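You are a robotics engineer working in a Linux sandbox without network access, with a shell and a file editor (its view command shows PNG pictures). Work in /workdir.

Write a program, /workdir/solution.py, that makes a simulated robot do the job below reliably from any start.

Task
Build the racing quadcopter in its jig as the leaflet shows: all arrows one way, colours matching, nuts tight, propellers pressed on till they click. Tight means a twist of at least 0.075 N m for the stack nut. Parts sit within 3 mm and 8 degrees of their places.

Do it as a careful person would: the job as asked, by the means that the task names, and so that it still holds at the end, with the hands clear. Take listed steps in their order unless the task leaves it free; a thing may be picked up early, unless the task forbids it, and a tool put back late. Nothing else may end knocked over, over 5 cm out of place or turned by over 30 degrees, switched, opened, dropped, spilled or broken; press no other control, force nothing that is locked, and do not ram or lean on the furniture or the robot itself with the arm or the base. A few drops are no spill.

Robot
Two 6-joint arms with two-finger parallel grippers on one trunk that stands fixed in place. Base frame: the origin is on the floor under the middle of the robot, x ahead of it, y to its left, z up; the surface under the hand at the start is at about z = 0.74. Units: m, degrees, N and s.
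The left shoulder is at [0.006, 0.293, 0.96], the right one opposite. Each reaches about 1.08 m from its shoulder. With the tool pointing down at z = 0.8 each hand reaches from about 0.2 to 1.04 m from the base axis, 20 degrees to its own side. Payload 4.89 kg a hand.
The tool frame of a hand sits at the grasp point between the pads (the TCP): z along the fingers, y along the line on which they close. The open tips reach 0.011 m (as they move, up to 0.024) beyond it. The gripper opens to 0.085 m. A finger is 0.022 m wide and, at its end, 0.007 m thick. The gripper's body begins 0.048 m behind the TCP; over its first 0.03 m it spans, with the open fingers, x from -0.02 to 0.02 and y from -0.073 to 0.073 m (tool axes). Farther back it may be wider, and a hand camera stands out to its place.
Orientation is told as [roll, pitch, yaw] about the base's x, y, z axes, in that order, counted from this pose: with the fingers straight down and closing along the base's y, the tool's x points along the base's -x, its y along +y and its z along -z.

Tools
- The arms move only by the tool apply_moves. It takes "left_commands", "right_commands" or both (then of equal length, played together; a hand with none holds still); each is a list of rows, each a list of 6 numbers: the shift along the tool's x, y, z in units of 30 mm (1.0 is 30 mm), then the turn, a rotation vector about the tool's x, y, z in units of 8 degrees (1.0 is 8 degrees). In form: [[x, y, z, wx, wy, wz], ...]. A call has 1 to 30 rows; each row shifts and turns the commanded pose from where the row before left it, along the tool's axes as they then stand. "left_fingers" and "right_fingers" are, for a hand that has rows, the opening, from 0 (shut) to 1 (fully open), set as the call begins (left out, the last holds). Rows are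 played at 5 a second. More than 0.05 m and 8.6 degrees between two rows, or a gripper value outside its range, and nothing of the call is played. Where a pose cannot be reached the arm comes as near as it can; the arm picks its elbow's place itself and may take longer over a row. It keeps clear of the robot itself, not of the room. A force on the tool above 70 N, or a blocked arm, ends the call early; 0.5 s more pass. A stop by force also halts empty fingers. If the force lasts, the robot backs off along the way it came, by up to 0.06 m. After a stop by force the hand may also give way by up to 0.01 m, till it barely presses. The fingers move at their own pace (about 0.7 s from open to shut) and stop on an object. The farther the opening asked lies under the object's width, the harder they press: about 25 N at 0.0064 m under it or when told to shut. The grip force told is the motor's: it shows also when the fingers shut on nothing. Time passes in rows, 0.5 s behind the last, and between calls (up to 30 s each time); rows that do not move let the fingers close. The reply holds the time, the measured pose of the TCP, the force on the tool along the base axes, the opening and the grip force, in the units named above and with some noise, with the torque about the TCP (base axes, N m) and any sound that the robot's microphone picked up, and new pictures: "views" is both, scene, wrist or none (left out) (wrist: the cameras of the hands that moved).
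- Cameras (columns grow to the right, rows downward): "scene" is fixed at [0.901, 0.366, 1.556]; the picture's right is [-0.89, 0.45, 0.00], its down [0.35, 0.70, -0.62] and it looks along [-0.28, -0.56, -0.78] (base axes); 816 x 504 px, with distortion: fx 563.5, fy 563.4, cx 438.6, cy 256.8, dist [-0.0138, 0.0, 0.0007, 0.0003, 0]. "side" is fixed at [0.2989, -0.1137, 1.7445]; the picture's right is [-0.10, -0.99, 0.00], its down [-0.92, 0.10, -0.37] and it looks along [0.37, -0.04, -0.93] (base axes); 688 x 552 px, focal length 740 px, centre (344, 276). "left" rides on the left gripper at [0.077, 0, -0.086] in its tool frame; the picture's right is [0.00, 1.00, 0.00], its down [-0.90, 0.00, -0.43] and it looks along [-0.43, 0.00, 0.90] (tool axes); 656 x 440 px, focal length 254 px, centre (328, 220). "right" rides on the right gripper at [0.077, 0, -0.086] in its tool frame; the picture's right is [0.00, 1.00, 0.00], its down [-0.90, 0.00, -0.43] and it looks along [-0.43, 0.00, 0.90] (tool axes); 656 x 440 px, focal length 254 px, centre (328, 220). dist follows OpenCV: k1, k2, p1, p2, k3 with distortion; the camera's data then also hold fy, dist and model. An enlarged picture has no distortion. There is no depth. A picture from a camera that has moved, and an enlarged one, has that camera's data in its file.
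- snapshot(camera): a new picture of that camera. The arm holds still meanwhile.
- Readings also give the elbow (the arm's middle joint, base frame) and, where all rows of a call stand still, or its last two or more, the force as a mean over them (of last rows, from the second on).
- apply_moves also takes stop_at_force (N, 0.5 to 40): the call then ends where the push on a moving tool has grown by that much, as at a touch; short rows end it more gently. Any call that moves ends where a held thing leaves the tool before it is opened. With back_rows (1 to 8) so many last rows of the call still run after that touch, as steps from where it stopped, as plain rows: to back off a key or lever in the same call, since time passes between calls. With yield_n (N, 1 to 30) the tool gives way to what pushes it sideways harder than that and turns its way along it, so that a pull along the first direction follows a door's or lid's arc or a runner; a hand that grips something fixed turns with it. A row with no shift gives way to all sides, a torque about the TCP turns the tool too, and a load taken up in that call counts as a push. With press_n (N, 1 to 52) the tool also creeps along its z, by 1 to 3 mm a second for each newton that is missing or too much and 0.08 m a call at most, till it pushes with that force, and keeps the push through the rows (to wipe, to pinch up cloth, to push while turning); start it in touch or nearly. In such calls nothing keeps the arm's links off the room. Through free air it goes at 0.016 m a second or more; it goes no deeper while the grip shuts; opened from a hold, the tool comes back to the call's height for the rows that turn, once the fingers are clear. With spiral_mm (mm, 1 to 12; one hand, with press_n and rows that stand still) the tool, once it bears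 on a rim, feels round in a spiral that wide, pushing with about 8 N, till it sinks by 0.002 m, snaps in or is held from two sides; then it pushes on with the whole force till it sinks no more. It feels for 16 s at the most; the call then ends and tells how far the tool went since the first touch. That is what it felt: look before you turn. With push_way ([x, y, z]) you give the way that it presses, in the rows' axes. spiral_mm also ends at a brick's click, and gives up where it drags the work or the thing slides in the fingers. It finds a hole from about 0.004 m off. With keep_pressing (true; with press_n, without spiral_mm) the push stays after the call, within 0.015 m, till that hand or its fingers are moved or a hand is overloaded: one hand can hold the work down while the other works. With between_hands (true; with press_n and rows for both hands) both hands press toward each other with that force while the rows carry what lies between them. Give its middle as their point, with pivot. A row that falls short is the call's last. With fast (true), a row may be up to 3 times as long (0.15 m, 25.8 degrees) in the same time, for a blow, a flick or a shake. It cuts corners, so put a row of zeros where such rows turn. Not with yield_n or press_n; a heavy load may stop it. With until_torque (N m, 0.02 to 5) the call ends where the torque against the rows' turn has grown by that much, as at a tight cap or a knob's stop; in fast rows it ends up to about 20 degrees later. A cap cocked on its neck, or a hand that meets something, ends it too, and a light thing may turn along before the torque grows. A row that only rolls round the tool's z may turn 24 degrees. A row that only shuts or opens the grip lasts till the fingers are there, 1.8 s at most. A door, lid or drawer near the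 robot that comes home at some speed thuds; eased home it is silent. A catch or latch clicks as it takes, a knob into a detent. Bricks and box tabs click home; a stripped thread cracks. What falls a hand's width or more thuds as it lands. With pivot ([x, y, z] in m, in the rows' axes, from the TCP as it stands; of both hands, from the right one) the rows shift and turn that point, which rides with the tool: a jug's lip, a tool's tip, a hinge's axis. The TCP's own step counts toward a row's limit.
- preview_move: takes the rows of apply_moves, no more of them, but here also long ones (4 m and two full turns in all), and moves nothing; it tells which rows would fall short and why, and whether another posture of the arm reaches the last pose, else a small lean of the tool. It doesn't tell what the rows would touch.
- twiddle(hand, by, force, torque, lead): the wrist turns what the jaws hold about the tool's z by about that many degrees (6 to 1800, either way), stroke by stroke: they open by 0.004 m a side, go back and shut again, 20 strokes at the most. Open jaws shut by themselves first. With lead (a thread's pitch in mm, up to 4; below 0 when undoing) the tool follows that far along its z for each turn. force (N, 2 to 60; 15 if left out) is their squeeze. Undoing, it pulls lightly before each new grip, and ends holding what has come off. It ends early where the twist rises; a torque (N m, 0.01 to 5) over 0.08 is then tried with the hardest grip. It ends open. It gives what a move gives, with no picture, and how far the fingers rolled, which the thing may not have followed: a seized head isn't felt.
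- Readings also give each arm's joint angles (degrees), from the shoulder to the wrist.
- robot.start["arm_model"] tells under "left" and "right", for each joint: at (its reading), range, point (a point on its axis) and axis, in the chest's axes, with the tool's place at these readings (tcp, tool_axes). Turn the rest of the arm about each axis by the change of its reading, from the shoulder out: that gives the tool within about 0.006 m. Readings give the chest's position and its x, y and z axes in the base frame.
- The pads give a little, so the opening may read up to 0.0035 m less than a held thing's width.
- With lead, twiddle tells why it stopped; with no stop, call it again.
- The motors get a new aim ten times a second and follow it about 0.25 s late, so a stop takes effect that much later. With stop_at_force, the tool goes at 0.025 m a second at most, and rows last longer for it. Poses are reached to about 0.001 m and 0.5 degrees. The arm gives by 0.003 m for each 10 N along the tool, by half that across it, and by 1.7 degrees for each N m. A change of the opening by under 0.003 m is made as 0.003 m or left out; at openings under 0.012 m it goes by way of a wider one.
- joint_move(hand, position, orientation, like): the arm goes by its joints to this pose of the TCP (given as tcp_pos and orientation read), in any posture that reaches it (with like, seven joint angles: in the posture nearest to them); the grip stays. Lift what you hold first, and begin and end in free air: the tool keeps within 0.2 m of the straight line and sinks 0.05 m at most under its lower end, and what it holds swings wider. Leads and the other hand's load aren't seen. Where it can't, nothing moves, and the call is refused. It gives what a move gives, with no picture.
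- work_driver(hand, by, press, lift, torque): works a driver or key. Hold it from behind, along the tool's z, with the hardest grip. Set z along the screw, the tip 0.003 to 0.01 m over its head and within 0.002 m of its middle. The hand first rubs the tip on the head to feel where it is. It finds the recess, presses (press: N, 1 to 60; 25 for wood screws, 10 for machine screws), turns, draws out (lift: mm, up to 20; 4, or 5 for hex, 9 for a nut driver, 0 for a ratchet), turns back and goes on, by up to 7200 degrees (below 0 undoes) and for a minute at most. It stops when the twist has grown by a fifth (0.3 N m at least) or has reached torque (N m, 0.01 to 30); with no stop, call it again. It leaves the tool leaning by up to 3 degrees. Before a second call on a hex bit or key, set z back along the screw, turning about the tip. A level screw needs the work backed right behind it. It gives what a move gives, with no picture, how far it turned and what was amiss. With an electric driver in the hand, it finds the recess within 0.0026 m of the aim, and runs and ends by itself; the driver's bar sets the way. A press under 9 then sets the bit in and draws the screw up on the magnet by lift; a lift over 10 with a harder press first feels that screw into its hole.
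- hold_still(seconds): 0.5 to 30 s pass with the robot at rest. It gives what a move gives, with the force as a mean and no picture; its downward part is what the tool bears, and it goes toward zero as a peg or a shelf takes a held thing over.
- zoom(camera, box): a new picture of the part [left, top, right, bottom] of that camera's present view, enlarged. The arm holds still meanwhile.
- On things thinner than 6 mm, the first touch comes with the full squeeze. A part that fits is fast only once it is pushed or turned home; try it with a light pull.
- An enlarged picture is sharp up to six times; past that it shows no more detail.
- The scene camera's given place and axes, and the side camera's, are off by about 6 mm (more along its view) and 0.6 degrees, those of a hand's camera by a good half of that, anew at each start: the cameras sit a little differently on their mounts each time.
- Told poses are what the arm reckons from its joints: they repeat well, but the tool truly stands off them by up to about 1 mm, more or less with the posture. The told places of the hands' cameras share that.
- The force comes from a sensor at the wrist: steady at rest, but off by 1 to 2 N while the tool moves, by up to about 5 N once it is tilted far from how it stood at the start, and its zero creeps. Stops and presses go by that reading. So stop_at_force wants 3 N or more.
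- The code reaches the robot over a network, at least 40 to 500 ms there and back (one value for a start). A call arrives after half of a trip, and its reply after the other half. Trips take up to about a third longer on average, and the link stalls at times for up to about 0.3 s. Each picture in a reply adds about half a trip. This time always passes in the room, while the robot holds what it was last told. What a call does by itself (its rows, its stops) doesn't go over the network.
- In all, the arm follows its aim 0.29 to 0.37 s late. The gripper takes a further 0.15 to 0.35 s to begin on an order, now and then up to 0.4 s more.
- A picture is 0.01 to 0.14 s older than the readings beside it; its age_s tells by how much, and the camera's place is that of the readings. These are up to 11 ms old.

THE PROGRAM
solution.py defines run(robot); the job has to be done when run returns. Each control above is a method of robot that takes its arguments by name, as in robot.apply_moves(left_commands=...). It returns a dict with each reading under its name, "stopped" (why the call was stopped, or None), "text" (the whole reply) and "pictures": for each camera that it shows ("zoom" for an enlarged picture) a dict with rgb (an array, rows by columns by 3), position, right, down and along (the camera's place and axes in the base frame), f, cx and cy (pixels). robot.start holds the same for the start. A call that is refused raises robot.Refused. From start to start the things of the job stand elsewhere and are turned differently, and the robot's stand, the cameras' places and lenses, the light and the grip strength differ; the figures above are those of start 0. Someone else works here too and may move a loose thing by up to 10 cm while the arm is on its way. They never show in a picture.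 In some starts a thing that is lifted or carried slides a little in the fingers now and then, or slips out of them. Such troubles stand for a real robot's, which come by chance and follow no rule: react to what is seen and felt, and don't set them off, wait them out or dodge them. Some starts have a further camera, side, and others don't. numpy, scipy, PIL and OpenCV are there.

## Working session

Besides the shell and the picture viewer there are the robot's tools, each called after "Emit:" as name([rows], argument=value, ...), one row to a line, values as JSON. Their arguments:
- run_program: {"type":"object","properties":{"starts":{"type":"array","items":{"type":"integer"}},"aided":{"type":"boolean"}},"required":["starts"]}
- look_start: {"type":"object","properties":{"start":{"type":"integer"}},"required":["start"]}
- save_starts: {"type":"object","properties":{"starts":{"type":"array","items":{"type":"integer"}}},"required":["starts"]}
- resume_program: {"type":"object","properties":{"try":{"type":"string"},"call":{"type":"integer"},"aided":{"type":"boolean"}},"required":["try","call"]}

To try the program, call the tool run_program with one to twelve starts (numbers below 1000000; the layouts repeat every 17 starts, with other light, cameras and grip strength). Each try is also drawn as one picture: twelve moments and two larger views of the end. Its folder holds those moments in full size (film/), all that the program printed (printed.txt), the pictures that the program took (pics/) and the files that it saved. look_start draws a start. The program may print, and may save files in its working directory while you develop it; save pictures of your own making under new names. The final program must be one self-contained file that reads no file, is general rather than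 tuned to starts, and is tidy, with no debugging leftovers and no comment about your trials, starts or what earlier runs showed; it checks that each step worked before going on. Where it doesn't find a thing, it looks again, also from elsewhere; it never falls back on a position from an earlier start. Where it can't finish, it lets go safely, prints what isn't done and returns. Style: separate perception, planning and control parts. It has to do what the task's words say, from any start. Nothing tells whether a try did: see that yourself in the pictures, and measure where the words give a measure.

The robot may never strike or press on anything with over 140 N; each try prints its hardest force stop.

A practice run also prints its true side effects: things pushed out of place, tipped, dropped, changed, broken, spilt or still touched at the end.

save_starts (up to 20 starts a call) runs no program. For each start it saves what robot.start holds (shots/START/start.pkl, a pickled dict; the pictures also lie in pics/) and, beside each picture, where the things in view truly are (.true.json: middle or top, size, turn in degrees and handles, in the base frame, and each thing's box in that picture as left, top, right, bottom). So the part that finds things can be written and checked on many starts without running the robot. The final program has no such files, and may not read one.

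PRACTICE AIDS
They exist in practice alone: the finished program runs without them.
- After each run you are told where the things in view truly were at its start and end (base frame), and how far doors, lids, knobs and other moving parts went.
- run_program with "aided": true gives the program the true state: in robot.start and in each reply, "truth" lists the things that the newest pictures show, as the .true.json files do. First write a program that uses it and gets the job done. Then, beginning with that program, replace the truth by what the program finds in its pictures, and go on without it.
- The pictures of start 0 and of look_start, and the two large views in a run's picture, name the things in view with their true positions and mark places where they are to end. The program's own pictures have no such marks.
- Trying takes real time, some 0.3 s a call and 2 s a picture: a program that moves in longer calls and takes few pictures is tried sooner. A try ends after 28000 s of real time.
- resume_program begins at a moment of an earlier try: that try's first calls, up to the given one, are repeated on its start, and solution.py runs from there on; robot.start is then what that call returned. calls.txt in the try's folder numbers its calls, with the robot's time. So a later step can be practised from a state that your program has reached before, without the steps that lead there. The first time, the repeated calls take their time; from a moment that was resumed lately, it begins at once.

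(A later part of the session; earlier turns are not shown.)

Emit:
run_program(starts=[2,3,7,11])

```text
start 2: the program ran to its end; ended at 1380 s after 517 calls; force stops 0; side effects: none; picture: runs/021_start2/film.png
truly, at the start (base frame, m): bottom plate middle [0.847, -0.11, 0.766], turned -101.0 degrees; motor arm middle [0.569, -0.057, 0.755], turned -103.0 degrees; spacer sleeve middle [0.807, -0.011, 0.746], turned -11.0 degrees; motor arm middle [0.685, 0.094, 0.755], turned 35.0 degrees; spacer sleeve middle [0.53, 0.052, 0.746], turned -74.0 degrees; motor arm middle [1.009, 0.049, 0.755], turned 136.0 degrees; spacer sleeve middle [0.486, -0.018, 0.746], turned -140.0 degrees; motor arm middle [0.841, 0.114, 0.755], turned 89.0 degrees; spacer sleeve middle [0.736, -0.062, 0.746], turned 164.0 degrees; speed controller middle [0.81, -0.236, 0.744], turned -122.0 degrees; flight controller middle [0.777, -0.335, 0.746], turned -75.0 degrees; top plate middle [0.629, -0.314, 0.747], turned 17.0 degrees; push-on propeller middle [0.796, -0.476, 0.746], turned -176.0 degrees; stack nut middle [0.381, -0.303, 0.746], turned 122.0 degrees; push-on propeller middle [0.471, -0.296, 0.746], turned -130.0 degrees; stack nut middle [0.579, -0.458, 0.746], turned 176.0 degrees
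truly, at the end (base frame, m): bottom plate middle [0.664, -0.184, 0.788], turned -102.0 degrees; motor arm middle [0.7, -0.235, 0.78], turned -57.0 degrees; spacer sleeve middle [0.642, -0.197, 0.784], turned -26.0 degrees; motor arm middle [0.611, -0.216, 0.78], turned -147.0 degrees; spacer sleeve middle [0.689, -0.166, 0.784], turned -96.0 degrees; motor arm middle [0.632, -0.127, 0.78], turned 120.0 degrees; spacer sleeve middle [0.65, -0.158, 0.784], turned -152.0 degrees; motor arm middle [0.72, -0.149, 0.78], turned 30.0 degrees; spacer sleeve middle [0.681, -0.205, 0.784], turned 150.0 degrees; speed controller middle [0.665, -0.181, 0.774], turned -102.0 degrees; flight controller middle [0.665, -0.182, 0.796], turned -102.0 degrees; top plate middle [0.665, -0.182, 0.799], turned -102.0 degrees; push-on propeller middle [0.609, -0.086, 0.795], turned -60.0 degrees; stack nut middle [0.641, -0.197, 0.814], turned 145.0 degrees; push-on propeller middle [0.572, -0.241, 0.795], turned -148.0 degrees; stack nut middle [0.649, -0.158, 0.814], turned -150.0 degrees
Not finished: the blue propeller does not go onto its seat.

start 3: the program ran to its end; ended at 1371 s after 463 calls; force stops 0; side effects: none; picture: runs/021_start3/film.png
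truly, at the start (base frame, m): bottom plate middle [0.623, 0.028, 0.766], turned -83.0 degrees; motor arm middle [0.558, 0.289, 0.755], turned -124.0 degrees; spacer sleeve middle [0.52, -0.137, 0.746], turned 152.0 degrees; motor arm middle [0.715, 0.027, 0.755], turned -93.0 degrees; spacer sleeve middle [0.719, 0.189, 0.746], turned -95.0 degrees; motor arm middle [1.003, 0.085, 0.755], turned -179.0 degrees; spacer sleeve middle [0.808, -0.115, 0.746], turned 179.0 degrees; motor arm middle [0.796, 0.07, 0.755], turned 92.0 degrees; spacer sleeve middle [0.553, -0.058, 0.746], turned -105.0 degrees; speed controller middle [0.79, -0.212, 0.744], turned -99.0 degrees; flight controller middle [0.685, -0.336, 0.746], turned -162.0 degrees; top plate middle [0.78, -0.38, 0.747], turned -91.0 degrees; push-on propeller middle [0.363, -0.294, 0.746], turned -159.0 degrees; stack nut middle [0.467, -0.144, 0.746], turned 67.0 degrees; push-on propeller middle [0.752, -0.545, 0.746], turned -131.0 degrees; stack nut middle [0.75, -0.32, 0.746], turned -169.0 degrees
truly, at the end (base frame, m): bottom plate middle [0.664, -0.183, 0.788], turned -102.0 degrees; motor arm middle [0.699, -0.235, 0.78], turned -58.0 degrees; spacer sleeve middle [0.68, -0.205, 0.784], turned 138.0 degrees; motor arm middle [0.612, -0.216, 0.78], turned -146.0 degrees; spacer sleeve middle [0.689, -0.166, 0.784], turned -122.0 degrees; motor arm middle [0.632, -0.127, 0.78], turned 121.0 degrees; spacer sleeve middle [0.642, -0.196, 0.784], turned 148.0 degrees; motor arm middle [0.719, -0.147, 0.78], turned 32.0 degrees; spacer sleeve middle [0.65, -0.157, 0.784], turned -118.0 degrees; speed controller middle [0.665, -0.181, 0.774], turned -102.0 degrees; flight controller middle [0.665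, -0.181, 0.796], turned -102.0 degrees; top plate middle [0.665, -0.181, 0.799], turned -102.0 degrees; push-on propeller middle [0.724, -0.275, 0.795], turned 122.0 degrees; stack nut middle [0.649, -0.157, 0.814], turned 54.0 degrees; push-on propeller middle [0.759, -0.123, 0.795], turned -148.0 degrees; stack nut middle [0.68, -0.205, 0.814], turned -135.0 degrees

start 7: the program ran to its end; ended at 378 s after 245 calls; force stops 0; side effects: none; picture: runs/021_start7/film.png
truly, at the start (base frame, m): bottom plate middle [0.878, -0.094, 0.766], turned -99.0 degrees; motor arm middle [0.6, 0.07, 0.755], turned 83.0 degrees; spacer sleeve middle [0.489, -0.202, 0.746], turned -167.0 degrees; motor arm middle [0.792, 0.035, 0.755], turned 75.0 degrees; spacer sleeve middle [0.548, -0.173, 0.746], turned -29.0 degrees; motor arm middle [0.701, 0.159, 0.755], turned -7.0 degrees; spacer sleeve middle [0.51, -0.093, 0.746], turned 59.0 degrees; motor arm middle [0.966, 0.027, 0.755], turned 173.0 degrees; spacer sleeve middle [0.846, -0.272, 0.746], turned -8.0 degrees; speed controller middle [0.746, -0.078, 0.744], turned 164.0 degrees; flight controller middle [0.815, -0.375, 0.746], turned -138.0 degrees; top plate middle [0.806, -0.467, 0.747], turned -179.0 degrees; push-on propeller middle [0.545, -0.634, 0.746], turned 37.0 degrees; stack nut middle [0.722, -0.377, 0.746], turned 146.0 degrees; push-on propeller middle [0.528, -0.415, 0.746], turned 72.0 degrees; stack nut middle [0.622, -0.125, 0.746], turned 48.0 degrees
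truly, at the end (base frame, m): bottom plate middle [0.714, -0.233, 0.788], turned -102.0 degrees; motor arm middle [0.748, -0.284, 0.78], turned -58.0 degrees; spacer sleeve middle [0.489, -0.202, 0.746], turned -167.0 degrees; motor arm middle [0.661, -0.265, 0.78], turned -148.0 degrees; spacer sleeve middle [0.548, -0.173, 0.746], turned -29.0 degrees; motor arm middle [0.681, -0.178, 0.78], turned 122.0 degrees; spacer sleeve middle [0.51, -0.093, 0.746], turned 59.0 degrees; motor arm middle [0.768, -0.196, 0.78], turned 33.0 degrees; spacer sleeve middle [0.846, -0.272, 0.746], turned -8.0 degrees; speed controller middle [0.723, -0.212, 0.819], turned -114.0 degrees; flight controller middle [0.815, -0.375, 0.746], turned -138.0 degrees; top plate middle [0.806, -0.467, 0.747], turned -179.0 degrees; push-on propeller middle [0.545, -0.634, 0.746], turned 37.0 degrees; stack nut middle [0.722, -0.377, 0.746], turned 146.0 degrees; push-on propeller middle [0.528, -0.415, 0.746], turned 72.0 degrees; stack nut middle [0.622, -0.125, 0.746], turned 48.0 degrees
Not finished: no speed controller was found.

start 11: the program ran to its end; ended at 1450 s after 444 calls; force stops 0; side effects: none; picture: runs/021_start11/film.png
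truly, at the start (base frame, m): bottom plate middle [0.897, -0.18, 0.766], turned -96.0 degrees; motor arm middle [0.582, 0.019, 0.755], turned 54.0 degrees; spacer sleeve middle [0.669, 0.05, 0.746], turned -114.0 degrees; motor arm middle [0.781, 0.013, 0.755], turned 174.0 degrees; spacer sleeve middle [0.746, -0.091, 0.746], turned 87.0 degrees; motor arm middle [0.931, -0.007, 0.755], turned 176.0 degrees; spacer sleeve middle [0.767, -0.412, 0.746], turned 178.0 degrees; motor arm middle [0.953, 0.107, 0.755], turned 171.0 degrees; spacer sleeve middle [0.628, -0.153, 0.746], turned -67.0 degrees; speed controller middle [0.848, -0.319, 0.744], turned -101.0 degrees; flight controller middle [0.854, -0.425, 0.746], turned -106.0 degrees; top plate middle [0.882, -0.631, 0.747], turned -168.0 degrees; push-on propeller middle [0.551, -0.304, 0.746], turned 98.0 degrees; stack nut middle [0.576, -0.521, 0.746], turned 122.0 degrees; push-on propeller middle [0.456, -0.378, 0.746], turned 105.0 degrees; stack nut middle [0.588, -0.575, 0.746], turned -35.0 degrees
truly, at the end (base frame, m): bottom plate middle [0.714, -0.284, 0.788], turned -103.0 degrees; motor arm middle [0.748, -0.335, 0.78], turned -58.0 degrees; spacer sleeve middle [0.739, -0.267, 0.784], turned -142.0 degrees; motor arm middle [0.662, -0.315, 0.78], turned -147.0 degrees; spacer sleeve middle [0.7, -0.257, 0.784], turned 74.0 degrees; motor arm middle [0.681, -0.227, 0.78], turned 122.0 degrees; spacer sleeve middle [0.73, -0.305, 0.784], turned 134.0 degrees; motor arm middle [0.769, -0.248, 0.78], turned 32.0 degrees; spacer sleeve middle [0.691, -0.296, 0.784], turned -81.0 degrees; speed controller middle [0.715, -0.281, 0.774], turned -104.0 degrees; flight controller middle [0.715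, -0.282, 0.796], turned -103.0 degrees; top plate middle [0.715, -0.282, 0.799], turned -103.0 degrees; push-on propeller middle [0.773, -0.375, 0.795], turned 123.0 degrees; stack nut middle [0.691, -0.296, 0.814], turned 150.0 degrees; push-on propeller middle [0.622, -0.34, 0.795], turned 32.0 degrees; stack nut middle [0.739, -0.266, 0.814], turned -3.0 degrees
```

```bash
cd /workdir; grep -E "^(CONFIRM|HELD|TARGET|DEPTH|SEAT|SHIFT)" runs/021_start3/trace.txt | cut -c1-150 | sed 's/ \[0\.0.*//' | head -130
```

```text
CONFIRM bottom plate [-0.43, 1.24, 0.03, -0.81, 0.0, 0.0] share 0.91
HELD bottom plate [-0.05, -0.08, 0.02, 0.27, 0.0, -0.0] share 0.88
HELD bottom plate [-0.02, 0.1, 0.21, -0.3, -0.18, 0.3] share 0.94
TARGET jig
DEPTH bottom plate [-0.25, 0.16, 0.55, 0.05, 0.01, 0.2]
SEAT bottom plate [-0.27, -0.13, 0.59, -0.23, -0.0, -0.32] share 0.89
CONFIRM red motor arm [-0.28, 1.27, 0.0, -0.29, 0.0, 0.0] share 1.00
HELD red motor arm [-0.04, -0.4, 0.02, 0.26, -0.0, 0.0] share 0.99
HELD red motor arm [-0.05, -0.19, 0.59, 0.06, -0.11, 0.2] share 0.94
TARGET bottom plate [-0.32, 0.5, 0.22, 0.03, 0.0, 0.0] share 0.92
DEPTH red motor arm [0.45, 1.07, 0.59, 0.33, -0.05, -0.08]
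SEAT red motor arm [0.38, 0.35, -0.1, 0.18, -0.09, -0.17] share 0.90
CONFIRM blue motor arm [0.14, 1.26, 0.0, -0.23, 0.0, 0.0] share 0.97
HELD blue motor arm [-0.21, -0.41, 0.03, 0.26, -0.0, 0.0] share 0.99
HELD blue motor arm [-0.14, -0.01, 0.83, -0.01, 0.21, 0.28] share 0.96
TARGET bottom plate [0.51, 1.33, -0.03, 0.17, 0.0, 0.0] share 0.94
DEPTH blue motor arm [-0.23, 0.21, 0.53, 0.23, 0.01, 0.08]
SEAT blue motor arm [-0.43, -0.03, 0.46, 0.19, 0.26, 0.28] share 0.97
SHIFT red motor arm left [1067.42, 85.22, 740.17, -179.7, 0.0, 0.0] [120.13, -2.63, 32.17, 165.0, 2.59, 9.66] [923.59, 66.39, 740.17, -134.7, 0.0, 0.0
CONFIRM red motor arm [0.79, -0.46, 0.01, -0.03, 0.0, 0.0] share 0.88
HELD red motor arm
CONFIRM red motor arm
HELD red motor arm [-0.28, -0.86, 0.02, 0.5, 0.0, -0.0] share 0.97
HELD red motor arm [-0.06, -0.01, 0.7, -0.06, -0.25, 0.38] share 0.96
TARGET bottom plate [0.77, 1.24, 0.04, -0.11, 0.0, 0.0] share 0.91
DEPTH red motor arm
SEAT red motor arm [-0.11, 0.32, 0.76, -0.12, -0.13, 0.2] share 0.96
SHIFT blue motor arm right [797.53, 6.53, 740.17, 91.34, 0.0, 0.0] [107.3, 5.2, 32.54, -60.0, 0.0, 0.0] [776.57, -14.27, 740.17, 91.34, 0.0, 0.0]
CONFIRM blue motor arm
HELD blue motor arm [-0.0, -0.59, 0.03, 0.35, -0.0, -0.0] share 0.89
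CONFIRM blue motor arm [0.14, 0.49, 0.01, -0.16, 0.0, 0.0] share 0.98
HELD blue motor arm [0.34, 0.11, 0.03, 0.03, 0.0, 0.0] share 0.98
HELD blue motor arm [-0.27, -0.0, 0.97, -0.04, -0.17, 0.35] share 0.96
TARGET bottom plate [0.48, 1.37, 0.06, 0.36, 0.0, 0.0] share 0.88
DEPTH blue motor arm [0.53, -0.39, 0.64, 0.02, 0.03, -0.15]
SEAT blue motor arm [0.53, -0.11, 0.66, 0.06, 0.29, 0.24] share 0.98
SHIFT speed controller right [788.67, -212.39, 740.17, -98.84, 0.0, 0.0]
CONFIRM speed controller [-0.63, 1.12, 0.03, -0.09, 0.0, 0.0] share 1.00
HELD speed controller [-0.15, 0.18, 0.05, -0.22, 0.0, -0.0] share 1.00
CONFIRM speed controller
HELD speed controller [-0.52, -0.11, 0.07, -0.21, 0.0, 0.0] share 0.98
HELD speed controller [0.25, 0.01, 0.31, -0.04, 0.04, -0.03] share 0.97
TARGET bottom plate [0.26, 0.58, 0.01, 0.17, 0.0, 0.0] share 0.67 [0.1, 0.14, 0.29, 0.0, 0.0, 0.6]
DEPTH speed controller
SEAT speed controller [0.32, -0.02, -0.16, -0.31, 0.1, -0.08] share 0.86
CONFIRM spacer sleeve [0.56, 0.39, 0.0, 0.0, 0.0, 0.0] share 0.96
HELD spacer sleeve [0.27, 0.37, 0.0, 0.0, -0.0, -0.0] share 0.96
HELD spacer sleeve
TARGET bottom plate [0.16, 0.24, 0.49, -0.35, 0.0, 0.0] share 0.76
DEPTH spacer sleeve [0.36, 0.44, -0.9, 0.14, -0.1, -0.1]
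SEAT spacer sleeve [-0.2, -0.22, -0.0, 0.0, 0.0, 0.0] share 0.82 [0.15, 0.16, 0.46, 0.0, 0.0, 0.0]
CONFIRM spacer sleeve [-0.25, 0.05, 0.0, 0.0, 0.0, 0.0] share 1.00
HELD spacer sleeve [-0.21, 0.25, -0.0, 0.0, -0.0, -0.0] share 0.85
HELD spacer sleeve
TARGET bottom plate [0.34, -0.06, 0.08, 0.11, 0.0, 0.0] share 0.65
DEPTH spacer sleeve [-0.19, 0.23, -1.22, 0.03, -0.1, 0.0]
SEAT spacer sleeve [-0.25, 0.08, -2.2, 0.0, 0.0, 0.0] share 0.82 [0.19, 0.18, 0.57, 0.0, 0.0, 0.0]
CONFIRM spacer sleeve [0.62, -0.02, 0.0, 0.0, 0.0, 0.0] share 0.95
HELD spacer sleeve [-0.4, -0.03, -0.0, 0.0, -0.0, -0.0] share 1.00
HELD spacer sleeve [-0.02, 0.0, 0.04, 0.0, -0.0, 0.0] share 0.98 [0.23, 0.07, 0.33, 0.0, 0.0, 0.0]
TARGET bottom plate [-0.21, -0.14, -0.05, -0.15, 0.0, 0.0] share 0.72
DEPTH spacer sleeve [-0.07, -0.04, -0.98, -0.32, -0.1, -0.2]
SEAT spacer sleeve [0.17, -0.11, -0.63, 0.0, 0.0, 0.0] share 0.77
CONFIRM spacer sleeve [1.1, -0.03, 0.0, 0.0, 0.0, 0.0] share 0.97
HELD spacer sleeve [-0.11, 0.04, -0.0, 0.0, 0.0, 0.0] share 1.00
HELD spacer sleeve
TARGET bottom plate [-0.16, 0.17, -0.33, -0.02, 0.0, 0.0] share 0.89
DEPTH spacer sleeve [-0.04, -0.05, -0.7, -0.1, -0.1, 0.0]
SEAT spacer sleeve [0.35, 0.07, -0.54, 0.0, 0.0, 0.0] share 0.83 [0.12, 0.2, 0.48, 0.0, 0.0, 0.0]
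CONFIRM flight controller [-0.81, -0.9, 0.03, -0.08, 0.0, 0.0] share 0.99
HELD flight controller [-0.1, 0.39, 0.02, -0.1, -0.0, 0.0] share 1.00
HELD flight controller [-0.05, -0.08, 0.12, 0.13, 0.09, 0.24] share 0.99
TARGET bottom plate [0.14, 0.09, -0.24, -0.02, 0.0, 0.0] share 0.65
DEPTH flight controller [0.61, 0.14, -0.58, -0.09, -0.06, 0.01]
SEAT flight controller
CONFIRM top plate [-0.42, 1.31, 0.03, 0.1, 0.0, 0.0] share 1.00
HELD top plate
HELD top plate [0.16, 0.02, 0.2, -0.04, 0.11, -0.32] share 1.00
TARGET bottom plate [0.15, -0.26, -0.02, 0.03, 0.0, 0.0] share 0.74 [0.1, 0.15, 0.29, 0.0, 0.0, 0.64]
DEPTH top plate [-0.24, -0.16, -1.19, -0.22, -0.11, 0.22]
SEAT top plate [0.46, 0.77, -0.62, -0.25, 0.11, -0.66] share 0.82
CONFIRM stack nut [1.23, 0.13, 0.0, 0.0, 0.0, 0.0] share 0.91
HELD stack nut [-0.06, 0.19, 0.0, 0.0, 0.0, -0.0] share 1.00
HELD stack nut
TARGET bottom plate [-0.5, 0.53, 0.1, -0.28, 0.0, 0.0] share 0.85
DEPTH stack nut
SEAT stack nut [0.13, -0.15, 0.19, 0.0, 0.0, 0.0] share 0.92
CONFIRM stack nut [1.01, -0.43, 0.0, 0.0, 0.0, 0.0] share 0.95
HELD stack nut [0.48, 0.4, 0.01, 0.0, -0.0, -0.0] share 1.00
HELD stack nut [-0.03, -0.03, 0.14, 0.0, -0.0, -0.0] share 1.00 [0.19, 0.11, 0.29, 0.0, 0.0, 0.0]
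TARGET bottom plate [0.84, 0.17, -0.12, 0.35, 0.0, 0.0] share 0.75 [0.12, 0.31, 0.24, 0.0, 0.0, 0.33]
DEPTH stack nut [-0.46, 0.15, 4.34, 0.01, 0.1, -0.1]
SEAT stack nut [-0.43, -0.52, 0.12, 0.0, 0.0, 0.0] share 0.99 [0.13, 0.19, 0.46, 0.0, 0.0, 0.0]
CONFIRM stack nut [1.42, 1.29, 0.0, 0.0, 0.0, 0.0] share 0.88
HELD stack nut [0.22, 0.01, 0.0, 0.0, 0.0, 0.0] share 1.00
HELD stack nut [-0.02, 0.02, 0.16, 0.0, 0.0, -0.0] share 1.00 [0.19, 0.11, 0.29, 0.0, 0.0, 0.0]
TARGET bottom plate [-0.58, 0.38, -0.01, 0.2, 0.0, 0.0] share 0.81 [0.17, 0.25, 0.29, 0.0, 0.0, 0.51]
DEPTH stack nut [-0.28, -0.01, 4.87, -0.09, 0.1, -0.0]
SEAT stack nut [0.3, -0.08, -1.52, 0.0, 0.0, 0.0] share 0.88
SHIFT stack nut right [606.26, -593.71, 740.17, 0.0, 0.0, 0.0] [-3.03, 3.03, 27.3, -45.0, -7.07, -7.07] [594.0, -498.0, 740.17, 0.0, 0.0, 0.0]
CONFIRM stack nut [0.24, 0.34, 0.0, 0.0, 0.0, 0.0] share 0.95
HELD stack nut
CONFIRM stack nut [-0.06, 0.08, 0.0, 0.0, 0.0, 0.0] share 0.91
HELD stack nut [0.21, 0.03, 0.0, 0.0, 0.0, -0.0] share 1.00
HELD stack nut
TARGET bottom plate [0.2, -0.43, -0.02, -0.52, 0.0, 0.0] share 0.79
DEPTH stack nut [-0.18, -0.26, 4.29, -0.1, -0.2, 0.1]
SEAT stack nut [-0.25, -0.32, -1.24, 0.0, 0.0, 0.0] share 0.97 [0.15, 0.21, 0.51, 0.0, 0.0, 0.0]
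CONFIRM red propeller [-0.32, 0.14, 0.0, -0.02, 0.0, 0.0] share 0.99
HELD red propeller
HELD red propeller [-0.16, 0.05, 0.24, -0.02, 0.55, 0.23] share 0.95 [0.15, 0.03, 0.21, 0.45, 0.21, 0.05]
TARGET red motor arm [-1.0, 0.38, 0.08, -0.74, 0.0, 0.0] share 0.93 [0.1, 0.19, 0.23, 0.0, 0.0, 0.15]
DEPTH red propeller [-0.07, -0.11, 0.85, 0.01, -0.15, -0.17]
SEAT red propeller [0.3, -0.23, 0.5, 0.23, 0.58, 0.7] share 0.98 [0.19, 0.06, 0.34, 0.45, 0.3, 0.05]
CONFIRM blue propeller [-0.09, 0.46, 0.0, 0.07, 0.0, 0.0] share 1.00
HELD blue propeller
HELD blue propeller [0.14, 0.12, 0.2, 0.05, 0.71, -0.04] share 0.98 [0.14, 0.03, 0.19, 0.42, 0.21, 0.05]
TARGET blue motor arm [1.49, -0.33, 0.08, 0.68, 0.0, 0.0] share 0.81 [0.13, 0.33, 0.27, 0.0, 0.0, 0.3]
DEPTH blue propeller [-0.06, -0.06, 0.75, -0.01, -0.2, 0.04]
SEAT blue propeller [-0.45, -0.06, -0.47, 0.13, 0.81, -0.18] share 0.97 [0.2, 0.06, 0.35, 0.45, 0.3, 0.05]
SHIFT red propeller right [518.96, -589.09, 740.17, 101.13, 0.0, 0.0] [4.28, -0.0, 27.21, 180.0, 0.0, 10.0] [522.0, -534.0, 740.17, 101.13, 0.0, 0.0]
CONFIRM red propeller [1.6, -0.6, 0.0, -0.16, 0.0, 0.0] share 0.99
HELD red propeller [-0.38, -0.05, 0.01, 0.11, -0.0, -0.0] share 0.93
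CONFIRM red propeller [0.12, -0.01, 0.0, -0.08, 0.0, 0.0] share 1.00
HELD red propeller [0.15, -0.07, 0.01, 0.02, 0.0, -0.0] share 0.96
HELD red propeller
TARGET red motor arm [-0.87, -0.45, 0.14, -0.46, 0.0, 0.0] share 0.89 [0.1, 0.15, 0.21, 0.0, 0.0, 0.11]
DEPTH red propeller [0.13, 0.18, 0.73, 0.05, -0.34, 0.25]
SEAT red propeller [-0.8, 0.41, -0.07, -0.7, -0.31, -0.69] share 0.99 [0.2, 0.06, 0.36, 0.47, 0.31, 0.05]
CONFIRM blue propeller [-0.59, 0.22, 0.0, 0.12, 0.0, 0.0] share 0.99
```

View /workdir/runs/021_start3/film.png

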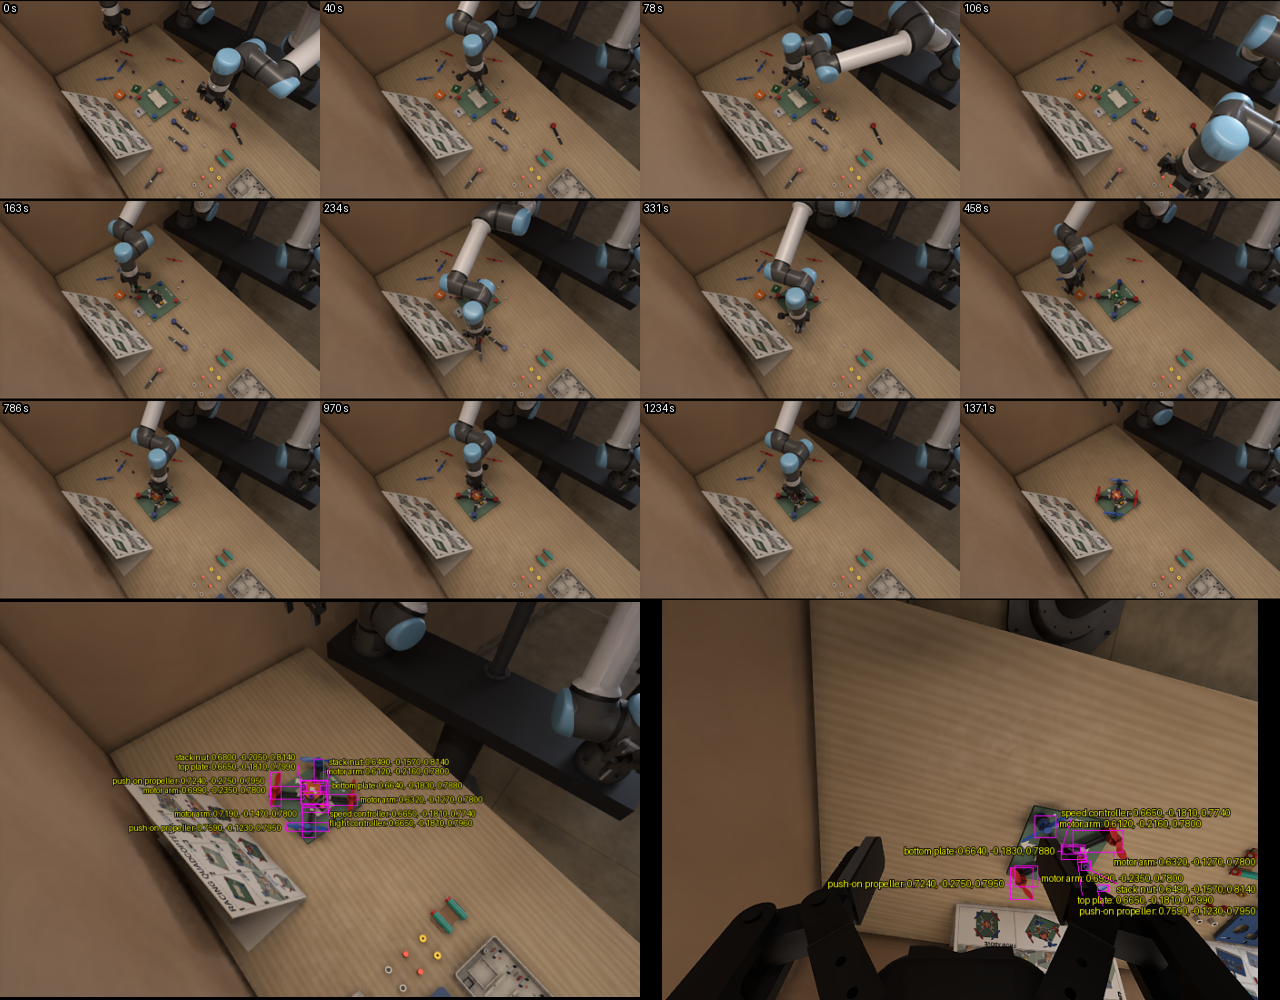

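```bash
cd /workdir && cat > dev/tr.sh <<'E'
#!/bin/bash
# tr.sh RUN_START FROM TO : compact trace between call numbers
awk -v a=$2 -v b=$3 '/^  #/{n=substr($1,2)+0} n>=a&&n<=b' /workdir/runs/$1/trace.txt | sed -e "s/'right_fingers'/rf/;s/'left_fingers'/lf/;s/'stop_at_force'/saf/;s/ apply / /;s/stopped in row \([0-9]*\) ([a-z]* hand): the force on the tool changed.*/TOUCH\1/;s/, /,/g;s/\(share [0-9.]*\) \[.*/\1/;s/ g=[0-9.]*//" | cut -c1-${4:-170}
E
chmod +x dev/tr.sh; for s in 2 3 7 11; do echo "== $s"; grep -nE "left the tool|heard|leant|blocked|fell|slid" runs/021_start$s/trace.txt | sed 's/ p=.* g=[0-9.]*//' | cut -c1-200 | head -20; done; dev/tr.sh 021_start2 485 520
```

```text
== 2
150:  #129 t=196.4 apply r 24  stopped in row 15 (right hand): the held thing left the tool; the commanded pose is now the measured one
392:  #310 t=484.0 apply r 7  stopped in row 7 (right hand): the held thing left the tool; the commanded pose is now the measured one
544:  #426 t=1265.1 apply r 8 {'press_n': 26.0} heard: snap
577:  #450 t=1294.0 apply r 8 {'press_n': 26.0} heard: snap
614:  #478 t=1332.0 apply r 8 {'press_n': 26.0} heard: snap
== 3
509:  #392 t=1257.2 apply r 8 {'press_n': 26.0} heard: snap
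534:  #411 t=1288.6 apply r 8 {'press_n': 26.0} heard: snap
571:  #439 t=1330.8 apply r 8 {'press_n': 26.0} heard: snap
596:  #458 t=1360.8 apply r 8 {'press_n': 26.0} heard: snap
== 7
210:  #171 t=276.3 apply r 13  stopped in row 13 (right hand): the held thing left the tool; the commanded pose is now the measured one
== 11
507:  #390 t=1348.8 apply r 8 {'press_n': 26.0} heard: snap
530:  #407 t=1378.8 apply r 8 {'press_n': 26.0} heard: snap
552:  #423 t=1409.1 apply r 8 {'press_n': 26.0} heard: snap
574:  #439 t=1439.1 apply r 8 {'press_n': 26.0} heard: snap
  #485 t=1340.8 r 2  p=[568.7,-405.9,783.8] o=[-0.4,0.2,-18.4] F=[-0.6,-0.5,-0.2] w=24.3
  #486 t=1342.5 r 5 {saf: 5.0} p=[568.8,-405.6,766.0] o=[0.1,0.4,-17.9] F=[-0.2,-0.4,0.3] w=24.3
  #487 t=1344.5 r 4 {rf: 0.0} p=[568.8,-405.7,766.1] o=[0.3,0.0,-17.9] F=[-0.7,-0.4,0.2] w=15.9
  #488 pic130 right f=487.9
HELD blue propeller [0.07,-0.22,0.0,0.06,0.0,-0.0] share 0.93
  #489 t=1345.7 r 2  p=[569.3,-405.5,802.3] o=[0.1,0.2,-17.9] F=[-0.2,0.0,-0.1] w=15.9
  #490 t=1349.2 r 13  p=[757.5,-123.5,835.6] o=[0.1,-0.1,-58.3] F=[-0.6,-0.5,0.2] w=15.9
  #491 pic131 right f=513.7
HELD blue propeller [0.15,0.09,0.24,0.05,0.71,-0.11] share 0.93
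TARGET blue motor arm [-0.44,0.44,0.03,0.25,0.0,0.0] share 0.50
  #492 t=1350.5 r 2  p=[757.4,-124.7,823.8] o=[0.9,-0.3,-58.3] F=[-0.2,0.5,0.5] w=15.9
  #493 t=1351.6 r 2  p=[758.5,-123.5,824.6] o=[1.1,0.2,-58.3] F=[-0.6,-0.3,-0.3] w=15.9
  #494 t=1352.7 r 2  p=[757.9,-124.4,824.1] o=[0.9,-0.3,-58.3] F=[-0.2,-0.9,-0.3] w=15.9
  #495 t=1353.8 r 2  p=[757.8,-124.4,824.6] o=[0.9,-0.3,-58.3] F=[-0.4,-0.4,0.1] w=15.9
  #496 t=1355.2 r 4 {saf: 8.0} p=[757.9,-124.2,820.9] o=[1.1,0.1,-58.3] F=[-0.8,-0.6,1.0] w=15.9 TOUCH4
DEPTH blue propeller [0.23,0.27,5.81,-0.06,0.09,0.21]
  #497 t=1356.3 r 2  p=[757.5,-124.1,835.0] o=[1.1,0.1,-58.3] F=[0.2,0.0,-0.6] w=15.9
  #498 pic132 right f=512.7
HELD blue propeller [0.02,0.02,0.01,-0.01,0.3,0.01] share 0.94
TARGET blue motor arm [-0.34,0.09,0.05,0.29,0.0,0.0] share 0.57
  #499 t=1357.6 r 2  p=[757.3,-124.9,824.1] o=[1.4,-0.5,-57.7] F=[-0.3,-1.0,0.4] w=15.9
  #500 t=1358.7 r 2  p=[757.1,-124.6,824.4] o=[1.5,-0.1,-57.7] F=[-0.3,-0.1,0.1] w=15.9
  #501 t=1359.8 r 2  p=[758.2,-124.3,824.6] o=[1.5,-0.1,-57.7] F=[-0.4,-0.2,0.3] w=15.9
  #502 t=1360.9 r 2  p=[757.2,-124.4,824.2] o=[1.0,0.1,-58.2] F=[-0.1,-0.7,0.3] w=15.9
  #503 t=1362.3 r 4 {saf: 8.0} p=[757.9,-124.5,820.9] o=[1.1,0.1,-58.2] F=[-0.8,-0.3,1.5] w=15.9 TOUCH4
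DEPTH blue propeller [0.12,0.36,5.77,-0.26,-0.21,0.2]
  #504 t=1363.4 r 2  p=[757.8,-124.3,834.9] o=[1.1,0.1,-58.2] F=[-0.3,-0.2,-0.2] w=15.9
  #505 pic133 right f=512.3
HELD blue propeller [-0.0,0.01,0.03,-0.01,0.13,-0.0] share 0.93
TARGET blue motor arm [-0.5,-0.26,0.01,-0.26,0.0,0.0] share 0.61
  #506 t=1364.7 r 2  p=[757.6,-124.4,824.1] o=[1.5,-0.1,-58.2] F=[-0.6,0.0,0.3] w=15.9
  #507 t=1365.8 r 2  p=[758.1,-125.0,824.1] o=[1.5,-0.1,-58.2] F=[-0.2,-0.6,-0.3] w=15.9
  #508 t=1367.3 r 4 {saf: 8.0} p=[758.3,-124.9,821.0] o=[1.5,-0.1,-58.2] F=[-0.9,-0.2,0.9] w=15.9 TOUCH4
DEPTH blue propeller [0.18,0.29,5.9,-0.01,0.06,0.0]
  #509 t=1368.4 r 2  p=[758.4,-124.9,835.0] o=[1.5,-0.1,-58.2] F=[0.0,-0.8,-0.4] w=15.9
  #510 pic134 right f=512.2
HELD blue propeller [-0.0,0.01,-0.02,-0.01,0.06,0.0] share 0.94
TARGET blue motor arm [-0.49,-0.25,0.07,-0.32,0.0,0.0] share 0.68
  #511 t=1369.7 r 2  p=[758.1,-124.8,824.0] o=[1.5,-0.1,-58.2] F=[-0.5,-0.8,-0.1] w=15.9
  #512 t=1370.8 r 2  p=[758.2,-124.8,824.5] o=[1.5,-0.1,-58.2] F=[-0.6,-0.6,-0.3] w=15.9
  #513 t=1371.9 r 2  p=[758.4,-125.5,824.2] o=[1.4,-0.5,-58.7] F=[-0.5,0.2,-0.1] w=15.9
  #514 t=1373.0 r 2  p=[758.6,-125.5,824.0] o=[1.5,-0.1,-58.7] F=[0.3,0.2,0.2] w=15.9
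  #515 t=1374.5 r 4 {saf: 8.0} p=[758.4,-125.6,821.0] o=[1.5,-0.1,-58.7] F=[-0.7,0.0,0.9] w=15.9 TOUCH4
DEPTH blue propeller [0.34,-0.21,5.82,-0.19,-0.01,-0.0]
  #516 t=1375.6 r 2  p=[758.6,-125.4,841.3] o=[1.6,-0.1,-58.7] F=[-0.7,0.2,0.0] w=15.9
  #517 t=1380.1 r 19 {rf: 1.0} p=[400.9,-420.5,1098.7] o=[0.0,-0.5,0.0] F=[-0.4,-0.2,0.0] w=85.3
real 1409
```

```bash
cd /workdir && dev/tr.sh 021_start7 165 200; grep -E "twidd" runs/021_start3/trace.txt | sed 's/{.*}//' | cut -c1-260 | head -8
```

```text
  #165 pic57 right f=1070.8
CONFIRM speed controller [0.49,-0.04,-0.05,-0.0,0.0,0.0] share 1.00
  #166 t=268.3 r 3  p=[746.1,-77.8,774.1] o=[0.0,0.2,-16.3] F=[0.0,-0.1,0.2] w=62.3
  #167 t=269.8 r 4 {saf: 5.0} p=[746.3,-77.6,761.5] o=[0.0,0.2,-15.8] F=[-0.1,-0.1,-0.1] w=62.3
  #168 t=271.7 r 4 {rf: 0.0} p=[746.3,-77.5,761.6] o=[0.0,0.2,-15.8] F=[-0.2,0.1,-0.4] w=54.0
  #169 pic58 right f=994.5
HELD speed controller [-0.04,-0.36,-0.03,0.41,-0.0,0.0] share 1.00
  #170 t=273.0 r 2  p=[746.0,-77.6,797.6] o=[0.0,0.2,-15.8] F=[0.3,-0.4,-0.7] w=54.0
  #171 t=276.3 r 13  p=[714.7,-230.8,849.8] o=[-0.3,-0.1,78.0] F=[-0.2,0.6,-0.4] w=12.2 stopped in row 13 (right hand): the held thing left the tool; the commanded pose i
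  #172 pic59 right f=1035.1
SEAT speed controller [0.11,0.15,0.79,1.04,0.02,0.1] share 0.17
  #173 t=279.4 r 11 {rf: 1.0} p=[716.8,-231.2,943.1] o=[0.0,9.0,0.0] F=[-0.2,-0.5,-0.4] w=85.3
  #174 pic60 right f=415.8
  #175 t=281.2 r 4 {rf: 1.0} p=[835.9,-230.4,942.0] o=[0.0,9.1,0.1] F=[-0.2,-1.2,-0.9] w=85.3
  #176 pic61 right f=415.1
  #177 t=286.1 r 17 {rf: 1.0} p=[399.7,-418.7,1100.8] o=[0.1,-0.2,0.2] F=[0.2,-0.1,-0.8] w=85.3
  #178 t=290.2 l 17 {lf: 1.0} p=[392.2,-84.5,1060.8] o=[0.3,9.3,0.1] F=[-0.1,0.1,-0.2] w=85.3
  #179 pic62 left f=551.7
  #180 t=292.5 l 7 {lf: 1.0} p=[592.8,-85.5,1063.8] o=[-0.1,9.0,0.1] F=[-0.5,0.1,-0.4] w=85.3
  #181 pic63 left f=553.4
  #182 t=294.8 l 7 {lf: 1.0} p=[751.5,-0.8,1079.9] o=[-0.1,2.1,0.0] F=[-0.4,-0.3,0.0] w=85.3
  #183 pic64 left f=544.5
  #184 t=296.4 l 4 {lf: 1.0} p=[841.0,66.9,1108.3] o=[-0.2,-14.1,-0.1] F=[0.2,0.1,0.3] w=85.3
  #185 pic65 left f=548.6
  #186 t=298.5 l 6 {lf: 1.0} p=[876.5,227.7,1098.2] o=[0.1,-9.8,-0.1] F=[-0.3,0.3,0.1] w=85.3
  #187 pic66 left f=535.1
  #188 t=300.2 l 4 {lf: 1.0} p=[792.3,215.2,1063.8] o=[-0.1,8.7,-0.1] F=[0.4,-0.1,-0.3] w=85.3
  #189 pic67 left f=551.5
  #190 t=302.4 l 7 {lf: 1.0} p=[592.8,215.6,1062.8] o=[0.0,9.0,0.0] F=[0.5,-0.2,-0.3] w=85.3
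  #191 pic68 left f=552.1
  #192 t=304.7 l 7 {lf: 1.0} p=[392.4,214.6,1063.4] o=[0.1,9.0,0.0] F=[0.4,-0.3,-0.4] w=85.3
  #193 pic69 left f=553.2
  #194 t=307.1 l 7 {lf: 1.0} p=[399.1,420.4,1101.0] o=[-0.1,0.3,-0.1] F=[0.8,-0.2,-0.4] w=85.3
  #195 t=309.0 r 6 {rf: 1.0} p=[435.7,-583.0,1064.7] o=[0.0,16.8,-0.2] F=[0.1,-0.9,-0.6] w=85.3
  #196 pic70 right f=608.6
  #197 t=311.1 r 6 {rf: 1.0} p=[589.8,-583.0,1071.9] o=[-0.1,9.0,-0.1] F=[0.0,-1.0,-0.1] w=85.3
  #198 pic71 right f=574.2
  #199 t=313.2 r 6 {rf: 1.0} p=[750.8,-605.7,1079.4] o=[-0.1,2.0,-0.1] F=[0.0,-0.4,-0.7] w=85.3
  #200 pic72 right f=551.2
  #303 t=547.4 twidd r 0  p=[679.2, -205.5, 838.1] o=[-0.6, -0.5, 2.2] F=[-1.1, -0.3, 0.7] w=24.8 g=0.0 fingers rolled: 720.0 strokes: 6
  #305 t=600.8 twidd r 0  p=[679.3, -205.3, 836.4] o=[-0.8, -0.5, 2.0] F=[-1.0, -0.3, 0.8] w=24.8 g=0.1 fingers rolled: 720.0 strokes: 6
  #307 t=662.1 twidd r 0  p=[678.8, -205.5, 835.6] o=[0.7, 0.1, 7.8] F=[-0.5, -0.1, 1.0] w=24.8 g=0.0 fingers rolled: 691.0 strokes: 7 stopped: the twist at the wrist rose to the torque asked for
  #322 t=733.6 twidd r 0  p=[649.0, -157.4, 840.2] o=[-0.1, -0.1, 17.4] F=[-0.4, 0.0, -0.2] w=24.8 g=0.1 fingers rolled: 720.0 strokes: 6
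  #324 t=785.9 twidd r 0  p=[649.9, -157.1, 840.5] o=[0.2, 0.4, 17.6] F=[-0.4, -0.3, 0.5] w=24.8 g=0.0 fingers rolled: 720.0 strokes: 6
  #326 t=846.2 twidd r 0  p=[650.4, -157.2, 839.9] o=[0.6, 0.5, 21.0] F=[-0.8, 0.1, 0.1] w=24.8 g=0.0 fingers rolled: 700.0 strokes: 7 stopped: the twist at the wrist rose to the torque asked for
  #341 t=917.4 twidd r 0  p=[640.4, -195.7, 839.2] o=[-0.2, -0.8, 2.0] F=[-0.4, -0.3, 0.0] w=24.8 g=0.0 fingers rolled: 720.0 strokes: 6
  #343 t=970.4 twidd r 0  p=[640.5, -196.3, 838.5] o=[0.0, -0.3, 2.2] F=[-0.5, -0.2, -0.1] w=24.8 g=0.0 fingers rolled: 720.0 strokes: 6
```

```bash
cd /workdir && for s in 2 11; do echo "== $s"; grep -E "^(SEAT|TARGET|DEPTH) .*(arm|bottom plate)" runs/021_start$s/trace.txt | sed 's/\(share [0-9.]*\) \[.*/\1/;s/, /,/g' | awk '!/TARGET bottom/ || n++<30' | grep -v "DEPTH bottom" | cut -c1-100 | sed 's/motor arm/arm/;s/bottom plate/bp/' | paste - - ; done; dev/tr.sh 021_start2 127 137; dev/tr.sh 021_start2 308 318
```

```text
== 2
SEAT bp [-0.62,0.11,0.66,-0.25,-0.16,-0.25] share 0.91	TARGET bp [-0.47,-0.57,0.36,0.24,0.0,0.0] share 0.90
DEPTH red arm [-1.09,0.65,0.1,-0.02,-0.03,-0.2]	SEAT red arm [-0.3,-0.46,-0.04,-0.15,0.28,-0.29] share 0.90
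SEAT blue arm [0.0,0.0,0.0,0.0,0.0,0.0] share 0.00	TARGET bp [-0.39,0.56,0.26,-0.33,0.0,0.0] share 0.93
DEPTH blue arm [0.52,-0.03,-0.03,-0.14,-0.3,-0.03]	SEAT blue arm [0.06,-0.61,0.0,-0.04,-0.12,0.04] share 0.93
TARGET bp [-0.18,0.71,-0.01,-0.24,0.0,0.0] share 0.96	DEPTH red arm [0.03,-0.09,0.04,0.02,-0.06,0.15]
SEAT red arm [0.2,-0.4,0.06,0.02,-0.21,0.09] share 0.92	TARGET bp [0.11,0.44,-0.02,-0.1,0.0,0.0] share 0.97
DEPTH blue arm [-0.14,0.01,-0.05,0.04,0.04,0.1]	SEAT blue arm [0.17,0.11,0.32,0.02,-0.04,0.26] share 0.94
TARGET bp [-0.36,0.09,-0.0,-0.03,0.0,0.0] share 0.68	TARGET bp [0.68,-0.23,0.13,-0.18,0.0,0.0] share 0.74
TARGET bp [-0.42,0.05,0.13,0.38,0.0,0.0] share 0.87	TARGET bp [0.27,0.3,-0.05,-0.47,0.0,0.0] share 0.73
TARGET bp [-0.11,0.02,-0.22,0.01,0.0,0.0] share 0.89	TARGET bp [0.19,0.36,0.13,0.14,0.0,0.0] share 0.56
TARGET bp [-0.26,-0.2,-0.22,0.16,0.0,0.0] share 0.82	TARGET bp [0.84,0.14,-0.01,0.62,0.0,0.0] share 0.64
TARGET bp [-0.64,0.37,-0.02,0.28,0.0,0.0] share 0.89	TARGET bp [0.42,-0.18,-0.01,-0.31,0.0,0.0] share 0.83
TARGET red arm [1.42,-0.87,0.2,0.76,0.0,0.0] share 0.84	TARGET blue arm [0.59,-0.16,0.05,-0.52,0.0,0.0] share 0.45
TARGET blue arm [2.08,0.13,0.17,0.44,0.0,0.0] share 0.87	TARGET red arm [-1.19,0.45,0.1,-1.18,0.0,0.0] share 0.89
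TARGET blue arm [-0.44,0.44,0.03,0.25,0.0,0.0] share 0.50	TARGET blue arm [-0.34,0.09,0.05,0.29,0.0,0.0] share 0.57
TARGET blue arm [-0.5,-0.26,0.01,-0.26,0.0,0.0] share 0.61	TARGET blue arm [-0.49,-0.25,0.07,-0.32,0.0,0.0] share 0.68
== 11
SEAT bp [0.15,0.42,0.4,0.04,0.01,-0.52] share 0.88	TARGET bp [0.18,-0.21,-0.02,-0.02,0.0,0.0] share 0.96
DEPTH red arm [-0.01,0.33,0.74,-0.08,-0.25,-0.11]	SEAT red arm [0.1,-0.24,0.85,0.15,0.01,0.01] share 0.89
TARGET bp [-1.05,-0.31,0.32,-0.26,0.0,0.0] share 0.87	DEPTH blue arm [-0.01,-0.06,0.86,-0.33,-0.02,-0.01]
SEAT blue arm [0.01,0.49,-0.08,-0.33,-0.15,-0.16] share 0.93	TARGET bp [-0.33,0.23,0.02,0.05,0.0,0.0] share 0.88
DEPTH red arm [-0.16,-0.09,0.43,0.05,-0.1,-0.06]	SEAT red arm [-0.14,-0.22,0.64,0.08,-0.02,0.25] share 0.93
TARGET bp [-0.43,-0.49,0.07,0.2,0.0,0.0] share 0.88	DEPTH blue arm [0.75,-0.08,0.19,0.02,0.03,0.22]
SEAT blue arm [0.61,-0.06,1.08,0.04,0.11,0.3] share 0.95	TARGET bp [-0.5,-0.27,-0.0,-0.06,0.0,0.0] share 0.67
TARGET bp [0.03,-0.03,0.25,-0.07,0.0,0.0] share 0.77	TARGET bp [0.09,0.47,-0.28,0.58,0.0,0.0] share 0.66
TARGET bp [-0.41,0.29,0.23,-0.76,0.0,0.0] share 0.72	TARGET bp [0.41,-0.23,-0.02,0.14,0.0,0.0] share 0.86
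TARGET bp [-0.42,0.03,-0.33,0.0,0.0,0.0] share 0.72	TARGET bp [0.4,0.03,-0.0,0.02,0.0,0.0] share 0.84
TARGET bp [-0.43,-0.38,0.27,0.01,0.0,0.0] share 0.81	TARGET bp [0.21,0.1,0.06,0.49,0.0,0.0] share 0.75
TARGET bp [-0.76,0.02,-0.03,-0.18,0.0,0.0] share 0.80	TARGET bp [0.76,-0.19,-0.13,-0.19,0.0,0.0] share 0.85
TARGET red arm [-0.38,0.9,-0.01,0.13,0.0,0.0] share 0.83	TARGET red arm [-0.4,0.01,0.0,-0.07,0.0,0.0] share 0.86
TARGET blue arm [0.25,0.07,0.17,0.58,0.0,0.0] share 0.92	TARGET red arm [-0.86,-0.25,0.05,-0.41,0.0,0.0] share 0.85
TARGET blue arm [-0.18,1.29,0.12,0.11,0.0,0.0] share 0.89	
  #127 pic46 right f=360.7
HELD blue motor arm [-0.26,-0.29,0.02,0.27,0.0,0.0] share 0.98
  #128 t=193.0 r 2  p=[723.2,120.2,807.9] o=[0.2,0.2,34.9] F=[0.1,-0.5,-0.7] w=28.1
  #129 t=196.4 r 24  p=[634.7,-87.9,823.8] o=[0.3,0.0,-70.9] F=[-0.3,-0.6,0.8] w=0.0 stopped in row 15 (right hand): the held thing left the tool; the commanded pose is n
  #130 pic47 right f=730.6
SEAT blue motor arm [0.0,0.0,0.0,0.0,0.0,0.0] share 0.00
  #131 t=199.5 r 11 {rf: 1.0} p=[637.2,-87.5,941.6] o=[-0.3,9.1,-0.2] F=[0.4,-0.8,-0.2] w=85.3
  #132 pic48 right f=394.4
  #133 t=201.3 r 5 {rf: 1.0} p=[757.0,-87.5,941.7] o=[0.1,9.1,0.2] F=[-0.4,-0.7,0.0] w=85.3
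  #134 pic49 right f=394.6
  #135 t=206.4 r 15 {rf: 0.424} p=[631.1,-55.2,827.7] o=[0.1,0.2,-108.1] F=[-0.1,-0.4,-0.3] w=36.5
  #136 pic50 right f=499.9
CONFIRM blue motor arm [0.29,0.19,0.01,0.12,0.0,0.0] share 0.97
  #137 t=207.7 r 2  p=[631.8,-56.3,799.0] o=[0.1,0.2,-108.0] F=[-0.2,0.1,0.4] w=36.5
  #308 pic92 right f=1017.8
HELD flight controller [-0.2,-0.02,0.03,-0.08,0.0,-0.0] share 1.00
  #309 t=481.7 r 3  p=[776.5,-334.4,823.8] o=[0.1,0.3,15.3] F=[0.1,-0.2,0.0] w=22.7
  #310 t=484.0 r 7  p=[664.3,-180.8,855.4] o=[-0.2,0.2,-13.7] F=[0.7,-0.2,-0.3] w=0.0 stopped in row 7 (right hand): the held thing left the tool; the commanded pose is n
  #311 pic93 right f=1090.7
SEAT flight controller [-0.01,-0.26,-0.2,0.1,0.02,0.08] share 0.96
  #312 t=488.2 r 16 {rf: 0.729} p=[629.6,-314.3,817.8] o=[-0.1,0.0,107.2] F=[-0.1,-0.2,0.4] w=62.1
  #313 pic94 right f=957.8
CONFIRM top plate [-0.64,0.03,0.02,0.35,0.0,0.0] share 0.98
  #314 t=489.4 r 2  p=[628.7,-314.5,780.9] o=[0.0,0.0,107.6] F=[0.4,-0.4,0.2] w=62.1
  #315 t=491.1 r 5 {saf: 5.0} p=[628.8,-314.3,761.9] o=[0.0,0.0,107.5] F=[-0.4,-0.2,0.3] w=62.1
  #316 t=493.0 r 4 {rf: 0.0} p=[628.8,-314.3,762.1] o=[0.0,0.0,107.1] F=[-0.2,-0.5,0.1] w=54.0
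  #317 pic95 right f=842.9
HELD top plate [-0.4,0.15,0.02,0.01,0.0,-0.0] share 0.88
  #318 t=494.3 r 2  p=[628.6,-314.7,797.8] o=[0.0,0.0,107.1] F=[0.7,0.0,-0.5] w=54.0
```

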